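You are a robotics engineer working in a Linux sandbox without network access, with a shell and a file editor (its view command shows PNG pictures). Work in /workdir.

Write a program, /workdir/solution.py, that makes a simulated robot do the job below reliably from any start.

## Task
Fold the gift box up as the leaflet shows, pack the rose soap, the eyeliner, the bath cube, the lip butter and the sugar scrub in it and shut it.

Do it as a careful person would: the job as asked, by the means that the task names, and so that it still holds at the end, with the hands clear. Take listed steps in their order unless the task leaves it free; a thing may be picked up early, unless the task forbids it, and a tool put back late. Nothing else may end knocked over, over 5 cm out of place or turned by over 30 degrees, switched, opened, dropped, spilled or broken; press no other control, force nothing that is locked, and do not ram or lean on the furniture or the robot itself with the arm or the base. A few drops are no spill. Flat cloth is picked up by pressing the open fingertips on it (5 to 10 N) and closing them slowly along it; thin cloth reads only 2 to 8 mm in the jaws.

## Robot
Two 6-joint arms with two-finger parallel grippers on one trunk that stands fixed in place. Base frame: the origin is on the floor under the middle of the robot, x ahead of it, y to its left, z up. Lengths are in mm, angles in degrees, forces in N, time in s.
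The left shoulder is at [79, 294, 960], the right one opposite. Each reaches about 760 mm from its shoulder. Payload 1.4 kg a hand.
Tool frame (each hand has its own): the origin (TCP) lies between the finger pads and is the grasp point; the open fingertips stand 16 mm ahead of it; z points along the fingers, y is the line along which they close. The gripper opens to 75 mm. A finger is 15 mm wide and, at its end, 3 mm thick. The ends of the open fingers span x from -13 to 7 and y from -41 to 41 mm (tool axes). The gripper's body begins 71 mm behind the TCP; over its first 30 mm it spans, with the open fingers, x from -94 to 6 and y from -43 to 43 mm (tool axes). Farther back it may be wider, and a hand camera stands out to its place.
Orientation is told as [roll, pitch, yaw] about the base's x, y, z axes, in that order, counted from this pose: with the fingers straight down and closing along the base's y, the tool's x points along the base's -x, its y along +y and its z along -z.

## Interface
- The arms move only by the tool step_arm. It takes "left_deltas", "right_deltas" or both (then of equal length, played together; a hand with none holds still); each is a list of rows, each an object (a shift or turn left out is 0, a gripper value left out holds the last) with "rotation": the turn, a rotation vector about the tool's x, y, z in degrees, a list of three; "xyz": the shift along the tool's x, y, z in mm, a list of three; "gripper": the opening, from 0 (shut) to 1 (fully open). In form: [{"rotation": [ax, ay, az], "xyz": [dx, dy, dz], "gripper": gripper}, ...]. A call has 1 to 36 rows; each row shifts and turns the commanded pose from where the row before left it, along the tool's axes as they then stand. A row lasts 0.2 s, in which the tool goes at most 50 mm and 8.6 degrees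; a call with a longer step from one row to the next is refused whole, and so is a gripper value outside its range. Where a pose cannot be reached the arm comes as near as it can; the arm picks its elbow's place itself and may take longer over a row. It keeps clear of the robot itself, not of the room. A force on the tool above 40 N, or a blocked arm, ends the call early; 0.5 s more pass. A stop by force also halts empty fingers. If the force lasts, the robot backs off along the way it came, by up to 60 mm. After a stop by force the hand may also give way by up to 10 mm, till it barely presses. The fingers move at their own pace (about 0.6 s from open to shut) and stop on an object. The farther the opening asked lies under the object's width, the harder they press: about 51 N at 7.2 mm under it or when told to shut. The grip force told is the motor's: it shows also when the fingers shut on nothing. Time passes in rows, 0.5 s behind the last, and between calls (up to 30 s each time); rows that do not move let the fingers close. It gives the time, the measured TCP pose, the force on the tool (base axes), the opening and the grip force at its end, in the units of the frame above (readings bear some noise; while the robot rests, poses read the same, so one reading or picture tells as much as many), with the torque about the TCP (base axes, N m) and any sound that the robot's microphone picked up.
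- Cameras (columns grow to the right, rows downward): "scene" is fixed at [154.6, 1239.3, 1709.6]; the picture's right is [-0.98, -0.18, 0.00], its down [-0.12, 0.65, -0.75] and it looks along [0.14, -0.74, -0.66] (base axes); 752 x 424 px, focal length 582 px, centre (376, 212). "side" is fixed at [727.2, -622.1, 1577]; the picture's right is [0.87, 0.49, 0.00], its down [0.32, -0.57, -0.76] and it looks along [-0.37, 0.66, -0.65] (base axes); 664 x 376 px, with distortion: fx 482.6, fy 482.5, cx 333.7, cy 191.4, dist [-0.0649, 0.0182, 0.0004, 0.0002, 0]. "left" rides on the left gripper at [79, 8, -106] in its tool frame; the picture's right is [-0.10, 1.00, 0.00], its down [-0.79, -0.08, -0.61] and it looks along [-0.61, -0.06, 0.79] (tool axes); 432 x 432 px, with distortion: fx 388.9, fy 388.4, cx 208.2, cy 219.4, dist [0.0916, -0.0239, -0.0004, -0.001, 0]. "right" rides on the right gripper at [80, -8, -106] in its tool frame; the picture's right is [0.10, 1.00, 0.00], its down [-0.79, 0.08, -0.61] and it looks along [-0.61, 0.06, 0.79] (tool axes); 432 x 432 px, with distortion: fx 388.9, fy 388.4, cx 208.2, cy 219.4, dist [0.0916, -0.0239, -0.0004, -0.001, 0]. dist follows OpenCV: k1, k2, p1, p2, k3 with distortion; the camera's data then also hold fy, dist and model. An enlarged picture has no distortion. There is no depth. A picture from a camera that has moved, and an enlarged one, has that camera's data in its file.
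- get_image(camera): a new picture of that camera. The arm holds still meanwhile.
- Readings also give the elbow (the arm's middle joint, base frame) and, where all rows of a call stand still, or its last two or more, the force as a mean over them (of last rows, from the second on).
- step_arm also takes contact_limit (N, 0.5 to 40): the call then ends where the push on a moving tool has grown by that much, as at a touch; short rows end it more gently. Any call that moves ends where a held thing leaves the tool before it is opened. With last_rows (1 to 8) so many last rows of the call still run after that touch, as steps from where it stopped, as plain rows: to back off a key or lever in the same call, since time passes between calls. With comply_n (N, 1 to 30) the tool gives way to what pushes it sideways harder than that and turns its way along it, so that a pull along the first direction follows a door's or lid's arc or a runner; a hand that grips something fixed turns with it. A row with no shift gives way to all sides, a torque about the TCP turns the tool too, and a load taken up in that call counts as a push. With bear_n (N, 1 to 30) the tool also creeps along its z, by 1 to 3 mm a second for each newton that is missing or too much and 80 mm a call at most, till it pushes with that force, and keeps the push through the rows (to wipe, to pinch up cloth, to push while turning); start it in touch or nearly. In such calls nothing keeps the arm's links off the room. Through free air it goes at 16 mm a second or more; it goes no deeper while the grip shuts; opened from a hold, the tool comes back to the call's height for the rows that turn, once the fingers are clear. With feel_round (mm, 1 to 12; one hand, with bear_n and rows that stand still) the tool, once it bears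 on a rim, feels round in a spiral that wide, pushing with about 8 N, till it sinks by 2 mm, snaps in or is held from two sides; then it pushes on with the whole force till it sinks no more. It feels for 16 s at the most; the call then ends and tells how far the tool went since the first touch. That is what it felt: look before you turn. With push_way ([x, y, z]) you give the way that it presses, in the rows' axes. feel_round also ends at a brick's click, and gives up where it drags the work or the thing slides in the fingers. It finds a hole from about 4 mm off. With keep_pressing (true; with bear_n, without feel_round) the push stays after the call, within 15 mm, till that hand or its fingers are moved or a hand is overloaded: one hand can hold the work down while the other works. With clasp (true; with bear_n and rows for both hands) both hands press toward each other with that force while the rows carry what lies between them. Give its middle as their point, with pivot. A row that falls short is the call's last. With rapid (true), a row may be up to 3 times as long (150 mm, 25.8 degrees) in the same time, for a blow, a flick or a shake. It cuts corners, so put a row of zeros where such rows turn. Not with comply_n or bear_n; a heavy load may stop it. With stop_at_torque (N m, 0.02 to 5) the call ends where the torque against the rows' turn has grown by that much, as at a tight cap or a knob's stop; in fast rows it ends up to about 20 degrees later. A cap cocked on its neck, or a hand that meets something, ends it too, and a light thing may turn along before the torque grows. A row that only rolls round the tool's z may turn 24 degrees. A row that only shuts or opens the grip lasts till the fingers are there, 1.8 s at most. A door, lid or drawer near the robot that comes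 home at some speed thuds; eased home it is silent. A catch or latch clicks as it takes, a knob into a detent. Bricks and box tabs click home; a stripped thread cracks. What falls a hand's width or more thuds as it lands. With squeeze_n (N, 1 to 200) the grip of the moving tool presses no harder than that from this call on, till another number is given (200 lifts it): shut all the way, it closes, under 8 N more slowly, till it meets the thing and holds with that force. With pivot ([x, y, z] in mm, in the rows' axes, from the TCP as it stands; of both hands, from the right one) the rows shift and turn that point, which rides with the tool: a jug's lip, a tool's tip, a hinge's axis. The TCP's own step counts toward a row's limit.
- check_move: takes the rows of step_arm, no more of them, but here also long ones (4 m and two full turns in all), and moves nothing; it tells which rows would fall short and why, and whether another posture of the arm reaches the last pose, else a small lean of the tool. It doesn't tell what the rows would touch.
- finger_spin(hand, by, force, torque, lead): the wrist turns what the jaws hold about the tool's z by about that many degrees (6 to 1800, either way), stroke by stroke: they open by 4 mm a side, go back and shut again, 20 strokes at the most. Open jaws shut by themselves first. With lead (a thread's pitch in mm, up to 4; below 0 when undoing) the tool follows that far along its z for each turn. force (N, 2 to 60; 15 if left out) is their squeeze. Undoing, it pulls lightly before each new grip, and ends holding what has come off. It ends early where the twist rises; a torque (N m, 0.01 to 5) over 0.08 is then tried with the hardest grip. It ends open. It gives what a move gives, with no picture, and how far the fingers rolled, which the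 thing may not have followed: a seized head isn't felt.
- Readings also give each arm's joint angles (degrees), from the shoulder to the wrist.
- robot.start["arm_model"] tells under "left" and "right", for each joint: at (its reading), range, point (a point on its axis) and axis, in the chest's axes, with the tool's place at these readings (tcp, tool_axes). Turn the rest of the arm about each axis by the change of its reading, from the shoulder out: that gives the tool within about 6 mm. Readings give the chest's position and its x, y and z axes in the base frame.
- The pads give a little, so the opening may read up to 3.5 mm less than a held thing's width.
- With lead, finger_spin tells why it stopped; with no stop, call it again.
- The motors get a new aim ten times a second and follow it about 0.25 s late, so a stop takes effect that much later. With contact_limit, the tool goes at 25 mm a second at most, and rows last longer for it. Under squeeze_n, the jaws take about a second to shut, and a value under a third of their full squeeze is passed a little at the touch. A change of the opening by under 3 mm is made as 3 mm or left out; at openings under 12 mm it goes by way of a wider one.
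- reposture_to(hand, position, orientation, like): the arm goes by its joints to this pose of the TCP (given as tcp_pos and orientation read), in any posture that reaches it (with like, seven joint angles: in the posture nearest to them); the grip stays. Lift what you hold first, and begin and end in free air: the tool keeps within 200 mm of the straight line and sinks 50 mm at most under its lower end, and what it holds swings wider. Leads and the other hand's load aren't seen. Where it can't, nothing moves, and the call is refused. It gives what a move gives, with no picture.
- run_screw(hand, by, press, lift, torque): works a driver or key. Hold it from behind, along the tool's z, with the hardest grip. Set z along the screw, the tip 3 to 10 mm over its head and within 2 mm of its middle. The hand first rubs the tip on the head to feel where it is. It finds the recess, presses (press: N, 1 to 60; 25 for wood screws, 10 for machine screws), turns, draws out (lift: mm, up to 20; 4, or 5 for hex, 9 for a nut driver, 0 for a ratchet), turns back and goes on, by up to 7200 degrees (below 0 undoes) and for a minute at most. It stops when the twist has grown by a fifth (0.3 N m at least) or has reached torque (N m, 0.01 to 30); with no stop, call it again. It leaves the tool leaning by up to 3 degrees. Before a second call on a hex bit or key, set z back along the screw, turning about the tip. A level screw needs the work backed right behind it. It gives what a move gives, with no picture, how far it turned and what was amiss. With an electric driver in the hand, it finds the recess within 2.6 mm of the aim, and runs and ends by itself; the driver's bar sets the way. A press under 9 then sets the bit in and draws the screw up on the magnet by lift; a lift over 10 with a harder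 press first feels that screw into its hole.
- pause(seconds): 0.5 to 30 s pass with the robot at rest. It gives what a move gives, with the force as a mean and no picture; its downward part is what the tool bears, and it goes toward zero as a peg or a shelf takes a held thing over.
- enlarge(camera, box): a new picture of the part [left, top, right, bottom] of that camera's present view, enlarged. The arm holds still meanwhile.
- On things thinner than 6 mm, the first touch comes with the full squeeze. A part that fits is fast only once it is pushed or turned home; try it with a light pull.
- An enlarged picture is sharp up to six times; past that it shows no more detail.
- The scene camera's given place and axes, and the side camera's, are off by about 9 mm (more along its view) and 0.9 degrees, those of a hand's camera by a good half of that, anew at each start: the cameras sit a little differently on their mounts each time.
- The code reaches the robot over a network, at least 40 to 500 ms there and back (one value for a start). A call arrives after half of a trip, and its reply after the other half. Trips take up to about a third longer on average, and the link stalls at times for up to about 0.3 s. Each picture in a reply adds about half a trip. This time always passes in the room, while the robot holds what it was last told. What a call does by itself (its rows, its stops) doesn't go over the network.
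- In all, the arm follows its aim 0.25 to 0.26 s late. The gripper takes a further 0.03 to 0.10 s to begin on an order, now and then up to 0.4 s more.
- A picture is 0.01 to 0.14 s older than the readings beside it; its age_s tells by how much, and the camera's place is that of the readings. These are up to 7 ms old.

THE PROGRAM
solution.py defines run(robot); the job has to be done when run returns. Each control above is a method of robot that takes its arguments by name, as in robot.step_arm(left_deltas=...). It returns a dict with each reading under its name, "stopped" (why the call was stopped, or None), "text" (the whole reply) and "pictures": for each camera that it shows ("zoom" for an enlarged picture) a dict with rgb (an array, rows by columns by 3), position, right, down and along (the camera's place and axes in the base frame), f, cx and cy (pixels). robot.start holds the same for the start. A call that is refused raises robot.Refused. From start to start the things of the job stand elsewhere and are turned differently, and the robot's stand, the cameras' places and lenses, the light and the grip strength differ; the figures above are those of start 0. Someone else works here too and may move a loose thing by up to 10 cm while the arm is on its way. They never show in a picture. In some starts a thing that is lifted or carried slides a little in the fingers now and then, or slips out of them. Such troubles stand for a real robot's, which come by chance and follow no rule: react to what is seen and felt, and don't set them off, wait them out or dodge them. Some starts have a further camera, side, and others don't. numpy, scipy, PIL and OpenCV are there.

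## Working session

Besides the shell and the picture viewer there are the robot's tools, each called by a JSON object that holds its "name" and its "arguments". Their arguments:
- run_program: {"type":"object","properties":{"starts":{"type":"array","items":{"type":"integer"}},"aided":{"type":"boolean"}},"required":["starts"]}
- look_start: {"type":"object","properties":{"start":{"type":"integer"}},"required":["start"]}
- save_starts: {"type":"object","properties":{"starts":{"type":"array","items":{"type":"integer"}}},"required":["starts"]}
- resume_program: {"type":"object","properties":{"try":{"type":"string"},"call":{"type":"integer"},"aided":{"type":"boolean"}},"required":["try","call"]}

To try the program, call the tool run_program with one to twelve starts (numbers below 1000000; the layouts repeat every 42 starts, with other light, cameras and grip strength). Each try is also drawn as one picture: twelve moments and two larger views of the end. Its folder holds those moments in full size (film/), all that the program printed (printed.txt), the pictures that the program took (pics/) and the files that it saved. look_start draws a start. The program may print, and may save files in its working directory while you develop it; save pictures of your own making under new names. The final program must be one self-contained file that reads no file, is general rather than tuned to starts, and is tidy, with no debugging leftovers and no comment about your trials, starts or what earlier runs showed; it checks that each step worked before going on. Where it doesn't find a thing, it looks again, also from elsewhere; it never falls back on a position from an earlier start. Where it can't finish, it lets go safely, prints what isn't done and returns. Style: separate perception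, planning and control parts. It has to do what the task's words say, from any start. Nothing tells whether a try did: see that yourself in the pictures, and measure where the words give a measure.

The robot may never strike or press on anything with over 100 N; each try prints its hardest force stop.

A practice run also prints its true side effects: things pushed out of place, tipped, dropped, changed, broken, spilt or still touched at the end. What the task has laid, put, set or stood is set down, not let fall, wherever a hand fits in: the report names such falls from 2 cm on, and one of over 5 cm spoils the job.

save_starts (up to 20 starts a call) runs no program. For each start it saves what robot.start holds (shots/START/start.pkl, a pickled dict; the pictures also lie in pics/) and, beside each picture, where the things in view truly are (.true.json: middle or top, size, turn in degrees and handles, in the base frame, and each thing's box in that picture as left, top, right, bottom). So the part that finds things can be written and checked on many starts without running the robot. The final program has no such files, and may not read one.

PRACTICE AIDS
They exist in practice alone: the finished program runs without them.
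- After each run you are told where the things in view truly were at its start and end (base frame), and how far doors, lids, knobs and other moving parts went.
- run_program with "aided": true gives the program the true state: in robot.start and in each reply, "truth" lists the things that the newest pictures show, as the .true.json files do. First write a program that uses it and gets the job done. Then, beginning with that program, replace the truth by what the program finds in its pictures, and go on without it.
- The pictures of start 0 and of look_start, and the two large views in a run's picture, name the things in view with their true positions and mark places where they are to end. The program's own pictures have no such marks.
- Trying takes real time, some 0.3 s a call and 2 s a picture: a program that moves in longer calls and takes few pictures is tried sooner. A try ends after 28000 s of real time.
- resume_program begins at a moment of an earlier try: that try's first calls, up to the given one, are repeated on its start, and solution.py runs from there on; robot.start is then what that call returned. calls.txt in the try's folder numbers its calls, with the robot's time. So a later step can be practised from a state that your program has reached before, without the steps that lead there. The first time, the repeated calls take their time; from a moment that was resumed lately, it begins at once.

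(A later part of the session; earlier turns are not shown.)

```bash
cd /workdir; cat src/f_things.py src/g_paths.py src/i_pairs.py
```

```text
# ======================================================================================
# Perception: the leaflet and the gifts
# ======================================================================================

def find_leaflet(view, camera):
    """Place of the leaflet's lower edge, and how well it was found."""
    image = np.log(view.rgb.min(2) + 20)
    place, score = np.array([700.0, 200, 0]), 0
    for inset, reach, step in ((25, (225, 400, 45), (25, 25, 7.5)), (10, (32, 32, 9), (8, 8, 3)), (5, (9, 9, 3), (3, 3, 1))):
        places = grid(place, reach, step)
        scores = outline_scores(view, camera, image, *rim_points(LEAFLET, inset), places, 0.35)
        place, score = places[scores.argmax()], scores.max()
    return place, score


def likeness(view, gift):
    """An image that is about 1 higher on a gift than around it."""
    if gift.hues is None:
        return -np.log(view.rgb[..., 0] + 10) / 0.3
    hue, saturation, value = np.moveaxis(cv2.cvtColor(view.rgb / 255, cv2.COLOR_RGB2HSV), -1, 0)
    half = np.ptp(gift.hues) / 2
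    return (between(wrap(hue - np.mean(gift.hues)), -half, half, 8) * saturation * value / (value + 0.06) / 0.14).astype(np.float32)


def open_to_view(view, camera, box, leaflet):
    """The pixels that are not hidden by the robot, the leaflet or the raised parts of the box."""
    free = view.free.copy()
    for corners in [put(LEAFLET, leaflet)] + [box.corners([name]) for name in NAMES]:
        if corners[:, 2].max() > TABLE_Z + 25 and camera.depth(corners).min() > 10:
            corners[:, 2] = np.maximum(corners[:, 2], TABLE_Z + 22)
            cv2.fillConvexPoly(free, cv2.convexHull(camera.project(corners).astype(np.int32)), 0)
    return free


def gift_scores(gift, level, camera, image, free, places, inset):
    """How well the outline of a gift shows at each of some places: at most 1.

    In the box only a gift's top shows its colour; its sides take that of the card.
    """
    top, outward = (put(points, places) for points in gift.rim())
    outward[..., :2] -= places[:, None, :2]
    top[..., 2] = level + gift.size[2]
    outline = top - UP * gift.size[2] * (((top - camera.position) * outward).sum(-1, keepdims=True) < 0)
    outside = camera.project(outline + inset * outward)
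    seen = camera.shows(outside) & (sample_image(free, outside) > 0.99)
    steps = [np.tanh(1.5 * (sample_image(image, camera.project(rim - inset * outward)) - sample_image(image, outside)))
             for rim in (top, outline)]
    steps = np.average(steps, 0, (0.85, 0.15) if level > TABLE_Z else (0.25, 0.75))
    return (steps * seen).sum(1) / np.maximum(seen.sum(1), 0.9 * seen.shape[1])


def find_gift(view, camera, gift, box, leaflet):
    """Where a gift most likely lies in a picture: how well it shows there, its place and its level."""
    image, free = likeness(view, gift), open_to_view(view, camera, box, leaflet)
    cells = np.stack(np.meshgrid(np.arange(130, 860, 5.0), np.arange(-520, 520, 5.0), [TABLE_Z + 12]), -1)[:, :, 0]
    pixels = camera.project(cells)
    seen = camera.shows(pixels) * (camera.depth(cells) > 40) * sample_image(free, pixels)
    values = sample_image(cv2.blur(image, (5, 5)), pixels)
    near, around = (ndimage.gaussian_filter(values * seen, size) / (ndimage.gaussian_filter(seen, size) + 1e-6)
                    for size in (gift.size[1] / 15, gift.size[1] / 5 + 2))
    blobs = (near - around) * seen
    peaks = (blobs == ndimage.maximum_filter(blobs, 9)) & (blobs > 0.15)
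    best = 0.0, None, TABLE_Z
    for cell in cells[peaks][np.argsort(-blobs[peaks])[:12 if gift.hues is None else 4]]:
        place, level = flat(cell), FLOOR_Z if box.holds(cell) else TABLE_Z
        pixel = camera.depth(cell) / camera.focal[0]
        for inset, reach, step, sweep, turning in ((4, 0.45 * gift.size[0], 4, 90, 10), (2.5, 6, 2, 12, 4), (0, 2.1, 0.7, 4, 1)):
            places = grid(place, (reach, reach, 0 if gift.round else sweep), (step, step, turning))
            scores = gift_scores(gift, level, camera, image, free, places, max(inset, 1.6 * pixel))
            weights = np.exp(100 * (scores - scores.max())) * (np.abs(places[:, 2] - places[scores.argmax(), 2]) < 25)
            place = weights @ places / weights.sum()
            if scores.max() < 0.5:
                break
        if scores.max() > best[0]:
            best = scores.max(), place, level
    return best


# ======================================================================================
# Planning: free space
# ======================================================================================

NO_FORCE = np.zeros(3)
JOINT_COST = np.array([1.0, 1.0, 0.9, 0.6, 0.5, 0.3])
PARKED = np.array([-65.0, -5.0, 100.0, 70.0, 90.0, 0.0])


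@dataclass(frozen=True, eq=False)
class Step:
    """A point on a hand's way: its true pose, its opening, and the force that a point of it presses with."""
    pose: Pose
    opening: float
    force: np.ndarray = field(default_factory=NO_FORCE.copy)
    contact: np.ndarray = field(default_factory=NO_FORCE.copy)

    def shifted(self, shift):
        return replace(self, pose=self.pose.shifted(shift))

    def pressing(self, force):
        return replace(self, force=force)

    def toward(self, other, share):
        return Step(self.pose.toward(other.pose, share), *[(1 - share) * getattr(self, name) + share * getattr(other, name)
                                                           for name in ("opening", "force", "contact")])

    def line(self, other, count):
        return [self.toward(other, (i + 1) / count) for i in range(count)]


@dataclass(frozen=True, eq=False)
class Plan:
    """Moves, one after the other or side by side, and what they cost; none if the work can't be done."""
    cost: float = np.inf
    moves: tuple = ()


def finger_lead(axes, toward, depth):
    """How far the shut fingers, at a depth behind their end, stand ahead of that end in a direction."""
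    way = toward @ axes
    return depth * (0.84 * max(-way[0], 0) + 0.16 * abs(way[1]) - way[2])


def fingertip_at(point, axes, toward, force=0.0):
    """The step at which the shut fingers, pushing toward a direction, touch a point."""
    contact = np.clip(30 * toward @ axes, [-7, -2.5, 0], [7, 2.5, 0])
    return Step(Pose.placing(contact, point, axes), 0.0, force * toward, contact)


def between_arms(centres, others):
    """Distance of spheres' centres to the spheres of the other arm, beyond a margin."""
    return (spatial.distance.cdist(centres.reshape(-1, 3), others) - RADII).min(1).reshape(centres.shape[:-1]) - 22


@dataclass(frozen=True, eq=False)
class World:
    """What the arms have to keep clear of."""
    box: Box
    leaflet: np.ndarray
    gifts: list
    models: dict
    postures: dict
    openings: dict
    doubts: dict

    def with_arm(self, side, posture, opening):
        return replace(self, postures={**self.postures, side: posture}, openings={**self.openings, side: opening})

    def alone(self, side):
        return self.with_arm(OTHER[side], None, 0)

    def without(self, *gifts):
        return replace(self, gifts=[gift for gift in self.gifts if gift not in gifts])

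    def clearance(self, side, postures, opening, work=None, load=0.0):
        """The least room around an arm in each posture, beyond the margins.

        `work` names the panels that the fingers of a working hand may touch; they may touch the table, too.
        `load` is how far a held thing stands out of the fingers.
        """
        postures, free = np.atleast_2d(postures), work is None
        centres = self.models[side].spheres(postures, opening)
        radii = RADII + load * FINGERS + self.doubts[side]
        panels = np.full(centres.shape[:2], 100.0)
        low = centres[..., 2] - radii < self.box.corners()[:, 2].max() + 60
        touched = np.outer(np.isin(NAMES, work or ()), np.broadcast_to(FINGERS, low.shape)[low])
        panels[low] = np.where(touched, 100, self.box.distances(centres[low])).min(0)
        room = [panels - (10 if free else 2), centres[..., 2] - TABLE_Z - (10 if free else np.where(FINGERS, -np.inf, 5)),
                beyond_leaflet(centres, self.leaflet) - 20, np.where(UPPER_ARM, np.inf, beyond_trunk(centres) - 5)]
        room += [gift.distance(centres) - (10 if free else 3) for gift in self.gifts]
        if self.postures[OTHER[side]] is not None:
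            other = self.models[OTHER[side]].spheres(self.postures[OTHER[side]], self.openings[OTHER[side]])
            room.append(between_arms(centres, other))
        own = np.linalg.norm(centres[:, HAND, None] - centres[:, None, UPPER_ARM], axis=-1) - RADII[HAND, None] - RADII[UPPER_ARM]
        return np.min([(np.min(room, 0) - radii).min(1), own.min((1, 2)) - 15, 2 * (joint_room(postures) - 3)], 0)

    def room(self, side, steps, work=None):
        """The least room on a hand's way; negative if it can't be gone."""
        model, openings, postures = self.models[side], [step.opening for step in steps], []
        for step in steps:
            postures.append(model.posture(step.pose))
            if joint_room(postures[-1]) < 3:
                return 2 * (joint_room(postures[-1]) - 3)
        aims = np.array([posture + model.give(posture, step.force, step.contact) for posture, step in zip(postures, steps)])
        trunk = beyond_trunk(arm_spheres(side, aims, openings)[:, ~UPPER_ARM]) - RADII[~UPPER_ARM]
        return min(self.clearance(side, postures, openings, work).min(), trunk.min() - 10, 2 * joint_room(aims).min() - 2)

    def spheres(self, side, steps):
        model = self.models[side]
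        return model.spheres(np.array([model.posture(step.pose) for step in steps]), [step.opening for step in steps])

    def effort(self, side, posture):
        """How far an arm has to turn its joints to get to a posture."""
        return np.abs((posture - self.postures[side]) * JOINT_COST).max()

    def posture(self, side, step):
        return self.models[side].posture(step.pose)

    def stiffness(self, side, step):
        return self.models[side].stiffness(self.posture(side, step))

    def route(self, side, goal, opening, load=0.0):
        """Postures that lead an arm to a goal through free space, or None."""
        start, random = self.postures[side], np.random.default_rng(0)
        ends = np.array([start, goal])
        tight = np.minimum(self.clearance(side, ends, opening, load=load) - 1, 0)

        def free_part(a, b):
            way = np.linspace(a, b, int(np.abs((b - a) * JOINT_COST).max() / 2) + 2)[1:]
            allowed = np.minimum((tight + 0.5 * np.abs((way[:, None] - ends) * JOINT_COST).max(-1)).min(1), 0)
            blocked = np.flatnonzero(self.clearance(side, way, opening, load=load) < allowed)
            return (way[max(blocked[0] - 2, 0)] if blocked[0] > 1 else None, False) if len(blocked) else (b, True)

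        def extend(tree, target):
            branch = min(tree, key=lambda path: np.linalg.norm((path[-1] - target) * JOINT_COST))
            end, whole = free_part(branch[-1], target)
            if end is not None:
                tree.append(branch + [end])
            return end is not None, whole

        trees = [[start]], [[goal]]
        path = [start, goal] if free_part(start, goal)[1] else None
        for attempt in range(400):
            if path:
                break
            grown, met = trees[attempt % 2], trees[1 - attempt % 2]
            target = grown[0][0] + random.normal([0, -12, -6, 8, 0, 0], 6 + attempt / 6)
            if extend(grown, np.clip(target, JOINT_LOW + 4, JOINT_HIGH - 4))[0] and extend(met, grown[-1][-1])[1]:
                path = trees[0][-1] + trees[1][-1][-2::-1]
        while path and (skips := [i for i in range(1, len(path) - 1) if free_part(path[i - 1], path[i + 1])[1]]):
            del path[skips[0]]
        return path and path[1:]


def lookouts(world, side, targets, distances, random, count=40):
    """Free postures from which a hand's camera sees one of some points, from within a range of distances."""
    postures = []
    for _ in range(15 * count):
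        axes = turn([*random.uniform(-45, 45, 2), 0]) @ hand_axes(heading(random.uniform(0, 360)))
        sight = axes @ LENS_ALONG[side]
        if sight[2] < -0.55:
            eye = targets[random.integers(len(targets))] - sight * random.uniform(*distances)
            postures.append(world.models[side].posture(Pose.placing(LENS[side], eye, axes)))
    postures = np.array(postures)[joint_room(np.array(postures)) > 8]
    return postures[world.clearance(side, postures, JAWS) > 8][:count] if len(postures) else postures


# ======================================================================================
# Planning: folding with two hands
# ======================================================================================

@dataclass(frozen=True, eq=False)
class Move:
    """What one hand does: it comes from `hover` to the first of its steps; `work` names the panels it may touch."""
    side: str
    hover: Step
    steps: list
    work: tuple
    cost: float
    boxes: list = None

    def key_steps(self):
        return self.steps[:-1:max(len(self.steps) // 8, 1)] + [self.steps[-1], self.hover]

    def room(self, world):
        if not self.boxes:
            return world.room(self.side, self.key_steps(), self.work)
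        room = replace(world, box=self.boxes[0]).room(self.side, [self.hover, self.steps[0]], self.work)
        for i in np.linspace(len(self.steps) - 1, 0, 5).astype(int)[:-1]:
            if room > 0:
                room = min(room, replace(world, box=self.boxes[i]).room(self.side, [self.steps[i]], self.work))
        return room


def feasible(world, moves, count):
    """The cheapest moves that an arm can make, with their cost and spheres."""
    found = []
    for move in sorted(moves, key=lambda move: move.cost):
        room = move.room(world)
        if room > 0:
            found.append((move.cost + 0.5 * max(12 - room, 0), move, world.spheres(move.side, move.key_steps())))
            if len(found) == count:
                break
    return found


def plan_one(world, moves):
    """The best of some moves while the other arm stays where it is."""
    plans = [Plan(cost + 0.03 * world.effort(move.side, world.posture(move.side, move.hover)), (move,))
             for cost, move, _ in feasible(world, moves, 10)]
    return min(plans, key=lambda plan: plan.cost, default=Plan())


def plan_pair(world, holds, moves):
    """The best pair of a hold for one hand and a move for the other."""
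    best, pairs = Plan(), []
    for side in SIGN:
        if found := feasible(world.alone(side), [move for move in moves if move.side == side], 30):
            pairs += itertools.product(feasible(world.alone(OTHER[side]), [hold for hold in holds if hold.side != side], 200), found)
    for (hold_cost, hold, holding), (move_cost, move, moving) in sorted(pairs, key=lambda pair: pair[0][0] + pair[1][0]):
        if hold_cost + move_cost >= best.cost:
            break
        room = (between_arms(moving, holding[0]) - RADII).min()
        cost = hold_cost + move_cost + 0.5 * max(20 - room, 0)
        if room > 0 and cost < best.cost:
            best = Plan(cost, (hold, move))
    return best


def holds_on(box, side, spots, force):
    """Ways to press panels that lie on the table down with the shut fingers; a spot is panel, u, v and cost."""
    holds = []
    for (name, u, v, cost), yaw, lean in itertools.product(spots, range(0, 360, 30), (0, 15, -15, 28, -28)):
        step = fingertip_at(box.at(u, v, CARD), hand_axes(heading(yaw), 0, lean), -UP, force)
        hover = step.pressing(NO_FORCE).shifted(UP * HOVER)
        holds.append(Move(side, hover, [step], (name, "front", "top"), cost + 0.5 * abs(lean)))
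    return holds


def ear_pushes(box, side, ear, peak):
    """Ways to push an ear round with the shut fingers.

    At first the fingertips lead and push low, or else the side wall would tip in and jam the ear on the card below.
    """
    signs = np.sign(PANELS[ear].hinge)
    angles = np.linspace(box[ear] - 24, peak, int((peak - box[ear]) / 12) + 4)
    bent = [box.bent({ear: angle}) for angle in angles]
    touches = [(b.on(ear, *signs * [81.5 + 12, 83.2 + 44], -CARD / 2), b.rotations[INDEX[ear], :, 2]) for b in bent]
    touches = [(flat(point, max(point[2], TABLE_Z + 11)), toward) for point, toward in touches]
    outward, inward = signs[0] * box.axes[:, 0], -signs[1] * box.axes[:, 1]
    moves = []
    for yaw, lean, slant in itertools.product(range(-120, 121, 20), (0, 12, -12, 24), (0, 8, 16, -10)):
        upright = hand_axes(turn(UP * yaw) @ cross(inward, UP), 0, lean)
        slanted = [turn(cross(UP, outward) * slant * np.clip((100 - angle) / 70, 0, 1)) @ upright for angle in angles]
        early = max(finger_lead(axes, unit(flat(toward)), 38) for axes, (_, toward) in zip(slanted[1:5], touches[1:]))
        leads = [max(finger_lead(axes, toward, 38), 0) for axes, (_, toward) in zip(slanted, touches)]
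        if max(leads) < 26:
            steps = [fingertip_at(point - toward * lead, axes, toward, 0.01 * max(angle, 0))
                     for (point, toward), lead, axes, angle in zip(touches, leads, slanted, angles)]
            cost = 0.2 * abs(lean) + 0.1 * abs(slant) + 0.4 * max(leads[5:], default=0) + max(early + 2, 0)
            moves.append(Move(side, steps[0].shifted(UP * 60), steps, (ear,), cost))
    return moves


def plan_ear(world, ear):
    """One hand holds the blank down while the other pushes an ear in."""
    box, sign = world.box, np.sign(PANELS[ear].hinge[0])
    if "front" in ear:
        holds = holds_on(box, "left", [("base", -30 * sign, 40, 0), ("back", 0, 125, 0), ("lid", 0, 170, 3)], 22)
        holds += holds_on(box, "right", [("inner", -55 * sign, -175, 10), ("inner", -20 * sign, -185, 10)], 22)
    else:
        holds = holds_on(box, "right", [("front", u, -120, 0) for u in (0, -45, 45)], 22)
    return plan_pair(world, holds, [move for side in SIGN for move in ear_pushes(box, side, ear, 150)])


# Angles of the front wall, its top and the inner wall; how far out the finger bears on that; tilt and opening of the hand.
ROLL = ((50, 3, 20, 24, 42, 0), (70, 3, 20, 27, 30, 0), (86, 4, 22, 29, 15, 0), (89, 13, 38, 30, 10, 26), (87, 28, 42, 33, 8, 46),
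        (85, 36, 56, 36, 5, 52), (85, 38, 75, 37, 0, 52), (86, 42, 92, 38, 0, 46), (88, 46, 106, 39, 0, 36), (89, 52, 116, 41, 0, 24),
        (90, 58, 120, 43, 0, 13))
FRONT_WALL = ("front", "top", "inner", "left front ear", "right front ear")
CREASE = 120.0  # the moment at which a long crease yields, in N mm


def front_rolls(box, side):
    """Ways to raise the front wall and roll the inner wall over the ears.

    The shut fingers lift the flap and carry it up. Then the jaws open: the inner finger wipes the inner wall over and
    down, starting near its root so that the wall's top bends first, and the outer one comes down behind the wall.
    """
    outward = -box.axes[:, 1]
    _, reach, height = box.local(box.on("inner", 0, -197.4, -CARD / 2))
    low = max(height / 2 - 2, 4)
    keys = [(box.at(0, v, up), NO_FORCE, tilt, 0) for v, up, tilt in ((reach - 10, low, 45), (reach + 8, low, 45), (-168, 28, 48))]
    for front, top, inner, radius, tilt, opening in ROLL:
        bent = box.bent({"front": front, "top": top, "inner": inner})
        slope = front + top + inner
        wipe = np.clip(abs(slope - 180) / 60, 0, 0.5)
        force = np.array([0, -wipe, 1]) * CREASE / (radius + 7) if opening else UP * CREASE / (radius + 60)
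        keys.append((bent.on("inner", 0, -146.3 - radius, -CARD / 2 - 2.5 * max(sind(slope - tilt), 0)),
                     bent.rotations[INDEX["inner"]] @ force, tilt, opening))
    moves = []
    for u, lean, flip in itertools.product((-50, -42, -56), (22, 30, 14), (1, -1)):
        steps = []
        for point, force, tilt, opening in keys:
            contact = np.array([7 * np.sign(lean), -flip * opening / 2, 0])
            pose = Pose.placing(contact, point + u * box.axes[:, 0], hand_axes(outward, -tilt, lean, flip))
            steps.append(Step(pose, opening, force, contact))
        moves.append(Move(side, steps[0].shifted(UP * 45), steps + [replace(steps[-1], opening=0)], FRONT_WALL,
                          0.3 * abs(u + 50) + 0.8 * abs(lean - 22)))
    return moves


def ridge_presses(box, side):
    """Ways to press the far end of the rolled wall's top down with the shut fingers."""
    presses = []
    for u, yaw, lean, tilt in itertools.product((72, 64), range(0, 360, 15), (0, 12, -12, 24, -24), (0, 12, -12)):
        step = Step(Pose(box.at(u, -80, 60), box.axes @ hand_axes(heading(yaw), tilt, lean)), 0)
        presses.append(Move(side, step.shifted(UP * 40), [step], FRONT_WALL + ("right side",),
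                            0.4 * abs(lean) + 0.4 * abs(tilt) + 20 * abs(sind(yaw))))
    return presses


def plan_roll(world):
    """The left hand holds the floor down while the right one rolls the front wall, and then presses that wall home."""
    box = world.box
    rolled = replace(world, box=box.bent(dict(zip(FRONT_WALL, ROLL[-1][:3]))))
    rolls, presses = [], ridge_presses(box, "left")
    for _, roll, _ in feasible(world.alone("right"), front_rolls(box, "right"), 4):
        pinch = roll.steps[-2]
        press = plan_one(rolled.with_arm("right", world.posture("right", pinch), pinch.opening), presses)
        if press.moves:
            rolls.append(replace(roll, cost=roll.cost + press.cost))
    spots = [("base", u, v, 0.1 * (v - 30) + 0.2 * (u + 45)) for u in (0, -25, -45) for v in (30, 48)]
    return plan_pair(world, holds_on(box, "left", spots, 26), rolls)
```

```bash
cd /workdir; cat src/j_lid.py src/k_hands.py
```

```text
# ======================================================================================
# Planning: the lid
# ======================================================================================

LID_LENGTH = 162.9
UPRIGHT, LEANING, HALF_SHUT, TUCKED = 92.0, 145.0, 155.0, 171.0


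def slanted(axes, toward, angle):
    """A hand's axes with the wrist swung toward a level direction."""
    return turn(cross(UP, toward) * angle) @ axes


def swung(box, angle):
    """The box with the lid swung up from the table: first the back wall rises, then the lid bends. At 180 it is shut."""
    return box.bent({"back": min(angle, 90), "lid": max(angle - 90, 0)})


def lid_lifts(box, side, peak=62):
    """Ways to take the lid by its tuck, lift it off the table with the back wall, and let it down till it rests."""
    angles = np.r_[np.linspace(box["back"], peak, 14), np.linspace(peak, rest_angle(peak), 6)[1:]]
    boxes = [box.bent({"back": angle, "tuck": min(box["tuck"], max(110 - angle, box["tuck"] - 20))}) for angle in angles]
    moves = []
    for u, lean, flip in itertools.product((0, -35, 35), (0, 15, -15, 30, -30), (1, -1)):
        steps = [Step(Pose(b.on("tuck", u, 302.4 + 20) + b.rotations[INDEX["lid"], :, 1] * b["back"] / 30,
                           hand_axes(box.axes[:, 1], b["back"] + b["lid"] + b["tuck"] - 90, lean, flip)), 0) for b in boxes]
        steps[0] = replace(steps[0], opening=24)
        moves.append(Move(side, Step(steps[0].pose.backed(50), 24), steps, ("tuck",), 0.1 * abs(u) + 0.4 * abs(lean), boxes))
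    return moves


def lid_push(box, axes, u, reach):
    """The step at which the shut fingers bear on the outside of the lid, `reach` from its crease."""
    toward = box.rotations[INDEX["lid"], :, 2]
    lead = max(finger_lead(axes, toward, LID_LENGTH - reach), 0)
    return fingertip_at(box.on("lid", u, 139.5 + reach, -CARD / 2 - lead), axes, toward, CREASE / reach)


def lid_pushes(box, side, until):
    """Ways to push the lid up and over from behind."""
    angles = np.linspace(box["back"] + box["lid"] - 8, until, 25)
    boxes = [swung(box, angle) for angle in angles]
    moves = []
    for u, yaw, slant in itertools.product((0, 30, -30), range(0, 360, 30), (35, 25, 45)):
        upright = box.axes @ hand_axes(heading(yaw))
        steps = [lid_push(b, slanted(upright, box.axes[:, 1], np.interp(angle, (100, 150), (slant, 20))), u, 130)
                 for angle, b in zip(angles, boxes)]
        lead = finger_lead(steps[0].pose.axes, boxes[0].rotations[INDEX["lid"], :, 2], 33)
        moves.append(Move(side, steps[0].pressing(NO_FORCE).shifted(25 * (UP + box.axes[:, 1])), steps, ("lid", "tuck"),
                          0.1 * abs(u) + 0.3 * abs(slant - 35) + 0.5 * lead, boxes))
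    return moves


def lid_follows(push, box, reach):
    """Where the hand that made a push bears on the lid later on."""
    pose = push.steps[-1].pose
    return lid_push(box, pose.axes, box.local(pose.point)[0], reach)


def ridge_holds(box, side):
    """Ways to hold the box down by the top of its front wall, leaning out of the lid's way."""
    holds = []
    for u, yaw, slant in itertools.product((0, -30, 30), range(0, 360, 30), (28, 22)):
        axes = slanted(box.axes @ hand_axes(heading(yaw)), -box.axes[:, 1], slant)
        step = fingertip_at(box.at(u, -83, 56), axes, -UP, 15)
        boxes = [swung(box, angle) for angle in (110, 125, 135, LEANING)]
        holds.append(Move(side, step.pressing(NO_FORCE).shifted(UP * 30), [step] * 4, FRONT_WALL,
                          0.1 * abs(u) + 0.5 * finger_lead(axes, box.axes[:, 1], 30), boxes))
    return holds


def tuck_pushes(box, side, peak=108):
    """Ways to push the tuck in while the lid is held half shut, and to go down with it till its end is in the box."""
    first = box["back"] + box["lid"]
    keys = [(first, angle, 30) for angle in np.linspace(box["tuck"] - 28, peak, 10)]
    keys += [(angle, peak, reach) for angle, reach in np.linspace((first, 30), (TUCKED, 20), 8)[1:]]
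    boxes = [swung(box, angle).bent({"tuck": tuck}) for angle, tuck, _ in keys]
    moves = []
    for u, yaw, slant in itertools.product((0, -25, 25), range(0, 360, 30), (28, 20, 36)):
        axes = slanted(box.axes @ hand_axes(heading(yaw)), -box.axes[:, 1], slant)
        steps = [fingertip_at(b.on("tuck", u, 302.4 + reach, -CARD / 2), axes, b.rotations[INDEX["tuck"], :, 2],
                              CREASE / reach * np.clip((tuck - box["tuck"]) / 70, 0, 1)) for b, (_, tuck, reach) in zip(boxes, keys)]
        lead = finger_lead(axes, box.axes[:, 1], 30)
        if lead < -4:
            moves.append(Move(side, steps[0].shifted(UP * 25), steps, ("tuck", "lid") + FRONT_WALL,
                              0.1 * abs(u) + 0.3 * abs(slant - 28) + 0.5 * lead, boxes))
    return moves


def plan_shut(world):
    """The right hand holds the box while the left one pushes the lid over, and must then find room at the tuck."""
    box = world.box
    plan = plan_pair(world, ridge_holds(box, "right"), lid_pushes(box, "left", LEANING))
    if not plan.moves:
        return plan
    half = swung(box, HALF_SHUT)
    holding = world.posture("left", lid_follows(plan.moves[1], half, 55))
    tuck = plan_one(replace(world, box=half).with_arm("left", holding, 0), tuck_pushes(half, "right"))
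    return Plan(plan.cost + tuck.cost, tuck.moves and plan.moves + tuck.moves)


def plan_lift(world):
    """The right hand holds the floor down while the left one lifts the lid, where the box can then be packed and shut."""
    box = world.box
    lifted = replace(world, box=swung(box, 35))
    later = packing_cost(lifted)
    if later == np.inf or (later := later + plan_shut(lifted).cost) == np.inf:
        return Plan()
    spots = [("base", u, v, 0.1 * abs(v) + 0.1 * abs(u)) for u in (0, -40, 40) for v in (-45, -20)]
    holds = [replace(hold, steps=2 * hold.steps, boxes=[box, swung(box, UPRIGHT)]) for hold in holds_on(box, "right", spots, 18)]
    plan = plan_pair(world, holds, lid_lifts(box, "left"))
    return Plan(plan.cost + later, plan.moves)


# ======================================================================================
# Planning: the gifts
# ======================================================================================

BEDS = {"rose soap": (-28, 36), "eyeliner": (0, -48), "bath cube": (34, 36), "lip butter": (-30, -11), "sugar scrub": (29, -10)}
LOW_CARRY, HIGH_CARRY = 30.0, 72.0


@dataclass(frozen=True, eq=False)
class Grip:
    """A hand's hold on a gift: the bearing of the jaws in the gift's axes, and the hand's lean and tilt.

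    Jaws that come askew turn the gift as they close.
    """
    side: str
    gift: Gift
    across: float
    lean: float
    skew: float
    tilt: float

    @property
    def width(self):
        return self.gift.size[0 if self.across % 180 == 0 else 1]

    @property
    def place(self):
        return self.gift.place + [0, 0, self.skew]

    def step(self, place, level, opening=0.0):
        """Where the hand is when the gift lies at a place."""
        axes = hand_axes(heading(place[2] + self.across), self.tilt, self.lean)
        height = 4 + 6 * cosd(self.lean) + 7 * abs(sind(self.lean)) + self.width / 2 * abs(sind(self.tilt))
        return Step(Pose.placing([0, 0, -6], flat(place, level + height), axes), opening)

    def around(self, gap):
        width = self.width if self.gift.round else (self.width + 20 * abs(sind(self.skew))) / cosd(self.skew)
        return self.step(self.place, self.gift.level, min(width + 2 * gap, JAWS))


def grips(world, gift):
    """The holds that can be taken on a gift where it lies, each with its cost; awkward ones only if there are few others."""
    found = []
    bearings = range(0, 360, 30) if gift.round else (90, 270, 0, 180) if gift.size[0] < 62 else (90, 270)
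    plain = (0, 15, -15, 30, -30, 42, -45), (0,), (0,)
    awkward = range(-45, 46, 9), (0, 10, -10, 20, -20, 32, -32), (0, 14, -14)
    for choices in (plain, awkward):
        for side, across, lean, skew, tilt in itertools.product(SIGN, bearings, *choices) if len(found) < 2 else ():
            grip = Grip(side, gift, across, lean, skew, tilt)
            step = grip.around(9)
            room = world.without(gift).alone(side).room(side, [step, step.shifted(UP * 50)], ("base",))
            if room > 0 and abs(skew) <= 72 - grip.width:
                cost = 0.5 * (abs(lean) + grip.width - min(room, 10)) + abs(skew) + 2 * abs(tilt)
                found.append((cost + 0.03 * world.effort(side, world.posture(side, step)), grip))
    return sorted(found, key=lambda pair: pair[0])


def carry_way(world, grip, place, level):
    """Steps that take a gift low over the table, and over the wall of the box where they must, to a place; or None."""
    gift, box, radius = grip.gift, world.box, grip.gift.radius
    start, goal = np.r_[grip.place, gift.level], np.r_[place, level]
    middle = (start + goal)[:2] / 2
    for via in (middle, box.at(0, -160)[:2], middle - [80, 0], middle - [160, 60]):
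        legs = np.linalg.norm([via - start[:2], goal[:2] - via], axis=1)
        count = int(max(legs.sum() / 18, abs(goal[2] - start[2]) / 7)) + 3
        way = np.linspace(start, goal, count)
        for axis in (0, 1):
            way[:, axis] = np.interp(np.linspace(0, legs.sum(), count), (0, legs[0], legs.sum()), (start[axis], via[axis], goal[axis]))
        centres = np.c_[way[:, :2], np.full(count, TABLE_Z + LOW_CARRY + 10)]
        way[:, 3] = TABLE_Z + np.interp(box.distances(centres).min(0) - radius, (30, 75), (HIGH_CARRY, LOW_CARRY))
        centres[:, 2] = way[:, 3] + radius
        if min(beyond_leaflet(centres - UP * radius, world.leaflet).min() - 15, box.distances(centres).min() - 4) < radius:
            continue
        way = np.r_[np.linspace(start, way[0], 4)[1:-1], way, np.linspace(way[-1], goal, 5)[1:]]
        steps = [grip.step(point[:3], point[3], grip.width) for point in way]
        if world.room(grip.side, steps[::-2], ("base",)) > 0:
            return [replace(step, opening=0) for step in steps]
    return None


def plan_carry(world, gift, goals, level, holds=None):
    """The best hold on a gift and the way on which it takes the gift to one of some places (x, y, yaw, cost), or None."""
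    options = []
    for cost, grip in holds or grips(world, gift):
        free = world.without(gift).alone(grip.side)
        for *place, extra in goals:
            for turned in wrap(place[2] - grip.place[2]) + np.array([0, -360, 360]):
                if abs(turned) < 200:
                    options.append((cost + extra + 0.03 * abs(turned), grip, free, np.r_[place[:2], grip.place[2] + turned]))
    best, best_cost = None, np.inf
    for cost, grip, free, place in sorted(options, key=lambda option: option[0]):
        if cost - 12 >= best_cost:
            break
        released = grip.step(place, level, grip.width + 8)
        room = free.room(grip.side, [released, released.shifted(UP * HOVER)], ("base",))
        if room > 0 and cost - 2 * min(room, 6) < best_cost and (steps := carry_way(free, grip, place, level)):
            best, best_cost = (grip, place, steps), cost - 2 * min(room, 6)
    return best


def beds(box, gift):
    """Places for a gift in the box, with their costs."""
    turns = range(0, 360, 30) if gift.round else range(0, 360, gift.period)
    return [(*box.at(*BEDS[gift.name])[:2], box.place[2] + turned, 0) for turned in turns]


def packing_cost(world):
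    """How far the right hand has to lean to reach the farthest bed."""
    gift = next(gift for gift in all_gifts() if BEDS[gift.name] == max(BEDS.values()))
    gift.found(np.array(beds(world.box, gift)[0][:3]), FLOOR_Z)
    return min((0.6 * max(abs(grip.lean) - 25, 0) for _, grip in grips(world, gift) if grip.side == "right"), default=np.inf)


# ======================================================================================
# Planning: where to work
# ======================================================================================

HOME = np.array([395.0, 135.0, 0.0])  # where both arms reach the box well
SIDES = ("left side", "right side")
EARS = ("left back ear", "right back ear", "right front ear", "left front ear")
WINGS = ("left wing", "right wing")
MOVING_COST = 14.0


class Table:
    """The part of the table's top that is known to be there: around the things on it, and in front of the robot."""
    DIRECTIONS = np.array([heading(side + skew) for side in range(0, 360, 90) for skew in (-15, 0, 15)])

    def __init__(self, box, leaflet, gifts):
        points = np.vstack([box.corners(), put(LEAFLET, leaflet), [gift.middle for gift in gifts], [[300, 0, 0], [300, 400, 0]]])
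        self.reaches = (points @ self.DIRECTIONS.T).max(0) + 30

    def holds(self, points, radius=0.0):
        return (points @ self.DIRECTIONS.T + radius < self.reaches).all(-1)


def slide(box, place):
    """The box on its way to a place."""
    count = int(max(np.linalg.norm((place - box.place)[:2]) / 14, abs(place[2] - box.place[2]) / 3)) + 2
    return [box.moved(between) for between in np.linspace(box.place, place, count)]


def pulls(boxes, side):
    """Ways to slide the box by a side wall that stands."""
    moves = []
    for name, v, lean, flip in itertools.product(SIDES, (0, 35, -35), (0, 15, -15, 30, -30), (1, -1)):
        if boxes[0][name] > 60:
            sign = PANELS[name].outward[0]
            steps = [Step(Pose(box.on(name, sign * 104, v), hand_axes(sign * box.axes[:, 0], box[name] - 90, lean, flip)), 0) for box in boxes]
            steps[0] = replace(steps[0], opening=30)
            moves.append(Move(side, steps[0].shifted(UP * 55), steps, (name,), 0.05 * abs(v - 20) + 0.3 * abs(lean), boxes))
    return moves


def drags(boxes, side):
    """Ways to slide the flat blank with the open fingertips; it follows best if they bear on its middle."""
    moves, lying = [], tuple(name for name in NAMES if boxes[0].corners([name])[:, 2].max() < FLOOR_Z + 2)
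    for u, v, yaw, lean in itertools.product((0, -40, 40, -80), (60, 20, 110), range(0, 360, 30), (0, 15, -15, 30)):
        contact = np.array([7.0 * np.sign(lean), 0, 0])
        poses = [Pose.placing(contact, box.at(u, v, CARD), box.axes @ hand_axes(heading(yaw), 0, lean)) for box in boxes]
        pull = (poses[-1].point - poses[0].point) / max(np.linalg.norm(poses[-1].point - poses[0].point), 15)
        steps = [Step(pose, JAWS, 12 * (0.4 * pull - UP), contact) for pose in poses]
        moves.append(Move(side, Step(poses[0], JAWS).shifted(UP * HOVER), steps, lying, 0.2 * np.hypot(u, v - 60) + 0.4 * abs(lean), boxes))
    return moves


def plan_slide(world, place):
    boxes = slide(world.box, place)
    return plan_one(world.alone("left"), pulls(boxes, "left") or drags(boxes, "left"))


def beyond_work(points, boxes, spheres):
    """Distance of points to some states of the box and to the spheres of arms at work."""
    distances = [box.distances(points).min(0) for box in boxes]
    return np.min(distances + [(spatial.distance.cdist(points, centres) - RADII).min(1) for centres in spheres], 0)


def in_the_way(gifts, boxes, spheres=()):
    distances = beyond_work(np.array([gift.middle for gift in gifts]), boxes, spheres)
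    return [gift for gift, distance in zip(gifts, distances) if distance < gift.radius + 18 and gift.level == TABLE_Z]


def best_place(world, table, planner):
    """The place for the box at which some work is best done, if it is worth moving for, and the plan for that work there.

    Gifts count as a cost only, since they can be set aside.
    """
    box, bare = world.box, world.without(*world.gifts)
    chosen, best_plan = None, planner(bare)
    best_cost = best_plan.cost
    places = grid(HOME, (100, 180, 20), (20, 45, 10))
    extras = (MOVING_COST + (0 if max(box[name] for name in SIDES) > 60 else 25)
              + np.linalg.norm((places - HOME) * [0.12, 0.06, 0.35], axis=1))
    gap = min(beyond_leaflet(box.carry(EDGE_PANEL, EDGE_POINT), world.leaflet).min() - 2, 15)
    for extra, place in sorted(zip(extras, places), key=lambda pair: pair[0]):
        if extra + 0.8 * min(best_plan.cost, 28) >= best_cost:
            break
        boxes = [box.moved(between) for between in np.linspace(box.place, place, 6)[1:]]
        if (not table.holds(boxes[-1].corners(["base", "lid"])).all()
                or min(beyond_leaflet(b.carry(EDGE_PANEL, EDGE_POINT), world.leaflet).min() for b in boxes) < gap):
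            continue
        extra += 6 * len(in_the_way(world.gifts, boxes))
        plan = planner(replace(bare, box=boxes[-1]))
        if extra + plan.cost < best_cost:
            nearby = max(planner(replace(bare, box=box.moved(place + shift * X))).cost for shift in (-6, 6))
            cost = extra + plan.cost + np.clip(nearby - plan.cost, 0, 15)
            if cost < best_cost and plan_slide(bare, place).moves:
                chosen, best_plan, best_cost = place, plan, cost
    return chosen, best_plan


def aside_places(world, table, gift, boxes, spheres):
    """Free places for a gift, with their costs: best is well clear of all later work, and easy to reach."""
    points = grid((430, -200, TABLE_Z + 10), (250, 250, 0), (25, 25, 1))
    gaps = np.min([other.distance(points) for other in world.gifts if other is not gift], 0) - gift.radius
    free = (table.holds(points, gift.radius) & (beyond_work(points, boxes, spheres) > gift.radius + 30) & (gaps > 20)
            & (beyond_leaflet(points, world.leaflet) > gift.radius + 30))
    later = beyond_work(points, [Box.blank(*HOME), Box.blank(*HOME - 60 * Y)], ()) - gift.radius
    costs = 0.4 * np.maximum(70 - later, 0) + 0.3 * np.maximum(45 - gaps, 0) + 0.03 * np.linalg.norm(points - gift.middle, axis=1)
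    reach = np.linalg.norm((points - SHOULDER["right"])[:, :2], axis=1)
    costs += 0.1 * np.maximum(reach - 520, 0) + 0.3 * np.maximum(290 - points[:, 0], 0)
    free &= reach < 630
    chosen = np.flatnonzero(free)[np.argsort(costs[free])[:40]]
    return [(*points[i, :2], gift.place[2] + turned, costs[i]) for i in chosen for turned in (0, -45, 45)]


def packing_goals(world, table, gift):
    """Where to carry a gift next, and at what level: to its bed, or first to a place where it can be gripped for that."""
    goals = beds(world.box, gift)
    if plan_carry(world, gift, goals, FLOOR_Z):
        return goals, FLOOR_Z
    halts = (halt for halt in aside_places(world, table, gift, [world.box], ())
             if plan_carry(world.without(gift), replace(gift, place=np.array(halt[:3]), level=TABLE_Z), goals, FLOOR_Z))
    return list(itertools.islice(halts, 20)), TABLE_Z


# ======================================================================================
# Control: arms and cameras
# ======================================================================================

class Trouble(Exception):
    """A step could not be done."""


class Hands:
    """Drives the arms to true poses, and takes pictures."""

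    def __init__(self, robot, belief):
        self.robot, self.belief, self.reading = robot, belief, dict(robot.start)
        self.aims = {side: self.posture(side) for side in SIGN}
        self.trims = {side: np.zeros(6) for side in SIGN}
        self.jaws = {side: self.width(side) for side in SIGN}
        self.progress, self.clicks = 0, 0
        self.samples = {name: self._view(name, picture) for name, picture in robot.start["pictures"].items()}

    def posture(self, side):
        return np.delete(np.array(self.reading[side + "_joint angles"], float), 2)

    def width(self, side):
        return self.reading[side + "_width"]

    def strain(self, side):
        """The torques with which the joints press on something."""
        return (self.aims[side] - self.trims[side] - self.posture(side)) / MOTOR_GIVE

    def pose(self, side):
        return self.belief.model(side).pose(self.posture(side) - GEAR_GIVE * self.strain(side))

    def step(self, side):
        return Step(self.pose(side), self.jaws[side])

    def picture(self, name, box=None):
        reply = self._call("enlarge", camera=name, box=box) if box else self._call("get_image", camera=name)
        return self._view(name, reply["pictures"]["zoom" if box else name])

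    def wait(self, seconds):
        for done in range(0, seconds, 30):
            self._call("pause", seconds=min(seconds - done, 30))

    def travel(self, side, path, opening):
        """Go through free air by way of some postures; tells whether the arm got there."""
        self.trims[side] = np.zeros(6)
        last = path[-1] + ((path[-2] if len(path) > 1 else self.aims[side]) - path[-1]) * 0.03
        if not self._play({side: [(posture, opening) for posture in path[:-1] + [last, path[-1]]]}):
            return False
        self.anchor(side)
        return True

    def anchor(self, side):
        """After a stop the robot may aim elsewhere than it is thought to; a free hand shows where."""
        for _ in range(2):
            goal = self.aims[side]
            shift, angle = hand_pose(side, goal).gap(hand_pose(side, self.posture(side)))
            if shift > 6 or angle > 2:
                self.aims[side] = self.posture(side)
                self._play({side: [(goal, self.jaws[side])]})

    def follow(self, ways, **options):
        """Take one hand or both through steps, each in a row or more; tells whether they went all the way."""
        return self._play({side: [(self._aim(side, step), step.opening) for step in steps]
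                           for side, steps in ways.items()}, **options)

    def insist(self, ways, **options):
        """Like follow, but it goes on where the robot stops because the card has slid in the jaws."""
        idle = {side: [(self.aims[side], self.jaws[side])] for side in SIGN if side not in ways}
        trims = dict(self.trims)
        while not self.follow(ways, **options):
            if "left the tool" not in str(self.reading["stopped"]) or idle and not self._play(idle):
                return False
            self.trims = dict(trims)
            ways = {side: steps[min(self.progress, len(steps) - 1):] for side, steps in ways.items()}
        return True

    def move(self, side, step, pace=30.0, **options):
        """Go straight to a step, by `pace` mm a row."""
        start = self.step(side)
        shift, angle = start.pose.gap(step.pose)
        return self.follow({side: start.line(step, int(max(shift / pace, angle / 7)) + 1)}, **options)

    def grip(self, side, opening, **options):
        """Work the jaws while the hand keeps its aim."""
        return self._play({side: [(self.aims[side], opening)] * 3}, **options)

    def settle(self, side, step, tolerance=1.0):
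        """Work off what the joints' friction leaves between a free hand and its goal."""
        model = self.belief.model(side)
        goal = model.posture(step.pose, exact=True)
        for _ in range(4):
            shift, angle = model.pose(self.posture(side)).gap(step.pose)
            if shift < tolerance and angle < 0.6 * tolerance:
                break
            trim = self.trims[side] + goal - self.posture(side)
            self.trims[side] = trim / max(np.abs(trim).max() / 3, 1)
            self.follow({side: [step]})

    def touch(self, side, step):
        """Come down till the hand's contact point lightly touches; tells how much higher than the step it does."""
        above = step.shifted(9 * UP)
        self.move(side, above)
        self.settle(side, above)
        depth = 0.5 + 5 / self.belief.model(side).stiffness(self.posture(side))
        way = above.line(step.shifted(-depth * UP), 4)
        for _ in range(4):
            self.follow({side: way})
            height = self.pose(side).at(step.contact)[2] - step.pose.at(step.contact)[2]
            if self.reading[side + "_wrist_force"][2] > 4:
                break
            way = [way[-1].shifted(-2 * UP)]
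        return height

    def _aim(self, side, step):
        model = self.belief.model(side)
        posture = model.posture(step.pose, exact=True)
        return posture + model.give(posture, step.force, step.contact) + self.trims[side]

    def _play(self, ways, **options):
        rows, ends = {side: [] for side in ways}, []
        aims, jaws = dict(self.aims), dict(self.jaws)
        for goals in zip(*ways.values()):
            goals = dict(zip(ways, goals))
            for count in itertools.count(1):
                parts = {side: self._rows(side, aims[side], goal[0], count) for side, goal in goals.items()}
                if all(np.linalg.norm(row["xyz"]) < 48 and np.linalg.norm(row["rotation"]) < 8.4
                       for part in parts.values() for row in part):
                    break
            for side, (aim, opening) in goals.items():
                if abs(opening - ways[side][-1][1]) < 3:
                    opening = ways[side][-1][1]
                if abs(opening - jaws[side]) >= 3 or (opening != jaws[side] and opening in (0, JAWS)):
                    parts[side][0]["gripper"], jaws[side] = float(np.clip(opening / JAWS, 0, 1)), opening
                rows[side] += parts[side]
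                aims[side] = aim
            ends.append(len(rows[side]))
        for first in range(0, ends[-1], 36):
            reply = self._call("step_arm", **{side + "_deltas": rows[side][first:first + 36] for side in rows}, **options)
            if reply["stopped"] or "out of reach" in reply["text"]:
                for side in SIGN if reply["stopped"] else ways:
                    self.aims[side], self.trims[side] = self.posture(side), np.zeros(6)
                self.jaws.update({side: self.width(side) for side in ways})
                row = re.search(r"in row (\d+)", str(reply["stopped"]))
                self.progress = np.searchsorted(ends, first + int(row[1]) if row else ends[-1])
                return False
        self.aims, self.jaws = aims, jaws
        return True

    @staticmethod
    def _rows(side, start, goal, count):
        if np.array_equal(start, goal):
            return [{"xyz": [0.0] * 3, "rotation": [0.0] * 3} for _ in range(count)]
        poses = [hand_pose(side, posture).backed(TIP_AHEAD) for posture in np.linspace(start, goal, count + 1)]
        return [{"xyz": ((b.point - a.point) @ a.axes).tolist(), "rotation": turn_vector(a.axes.T @ b.axes).tolist()}
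                for a, b in zip(poses, poses[1:])]

    def _call(self, tool, **arguments):
        reply = getattr(self.robot, tool)(**arguments)
        self.reading.update(reply)
        self.clicks += "".join(re.findall(r"heard:.*", reply["text"])).count("click")
        return reply

    def _view(self, name, picture):
        return View(name, picture, {side: self.posture(side) for side in SIGN}, {side: self.width(side) for side in SIGN})
```

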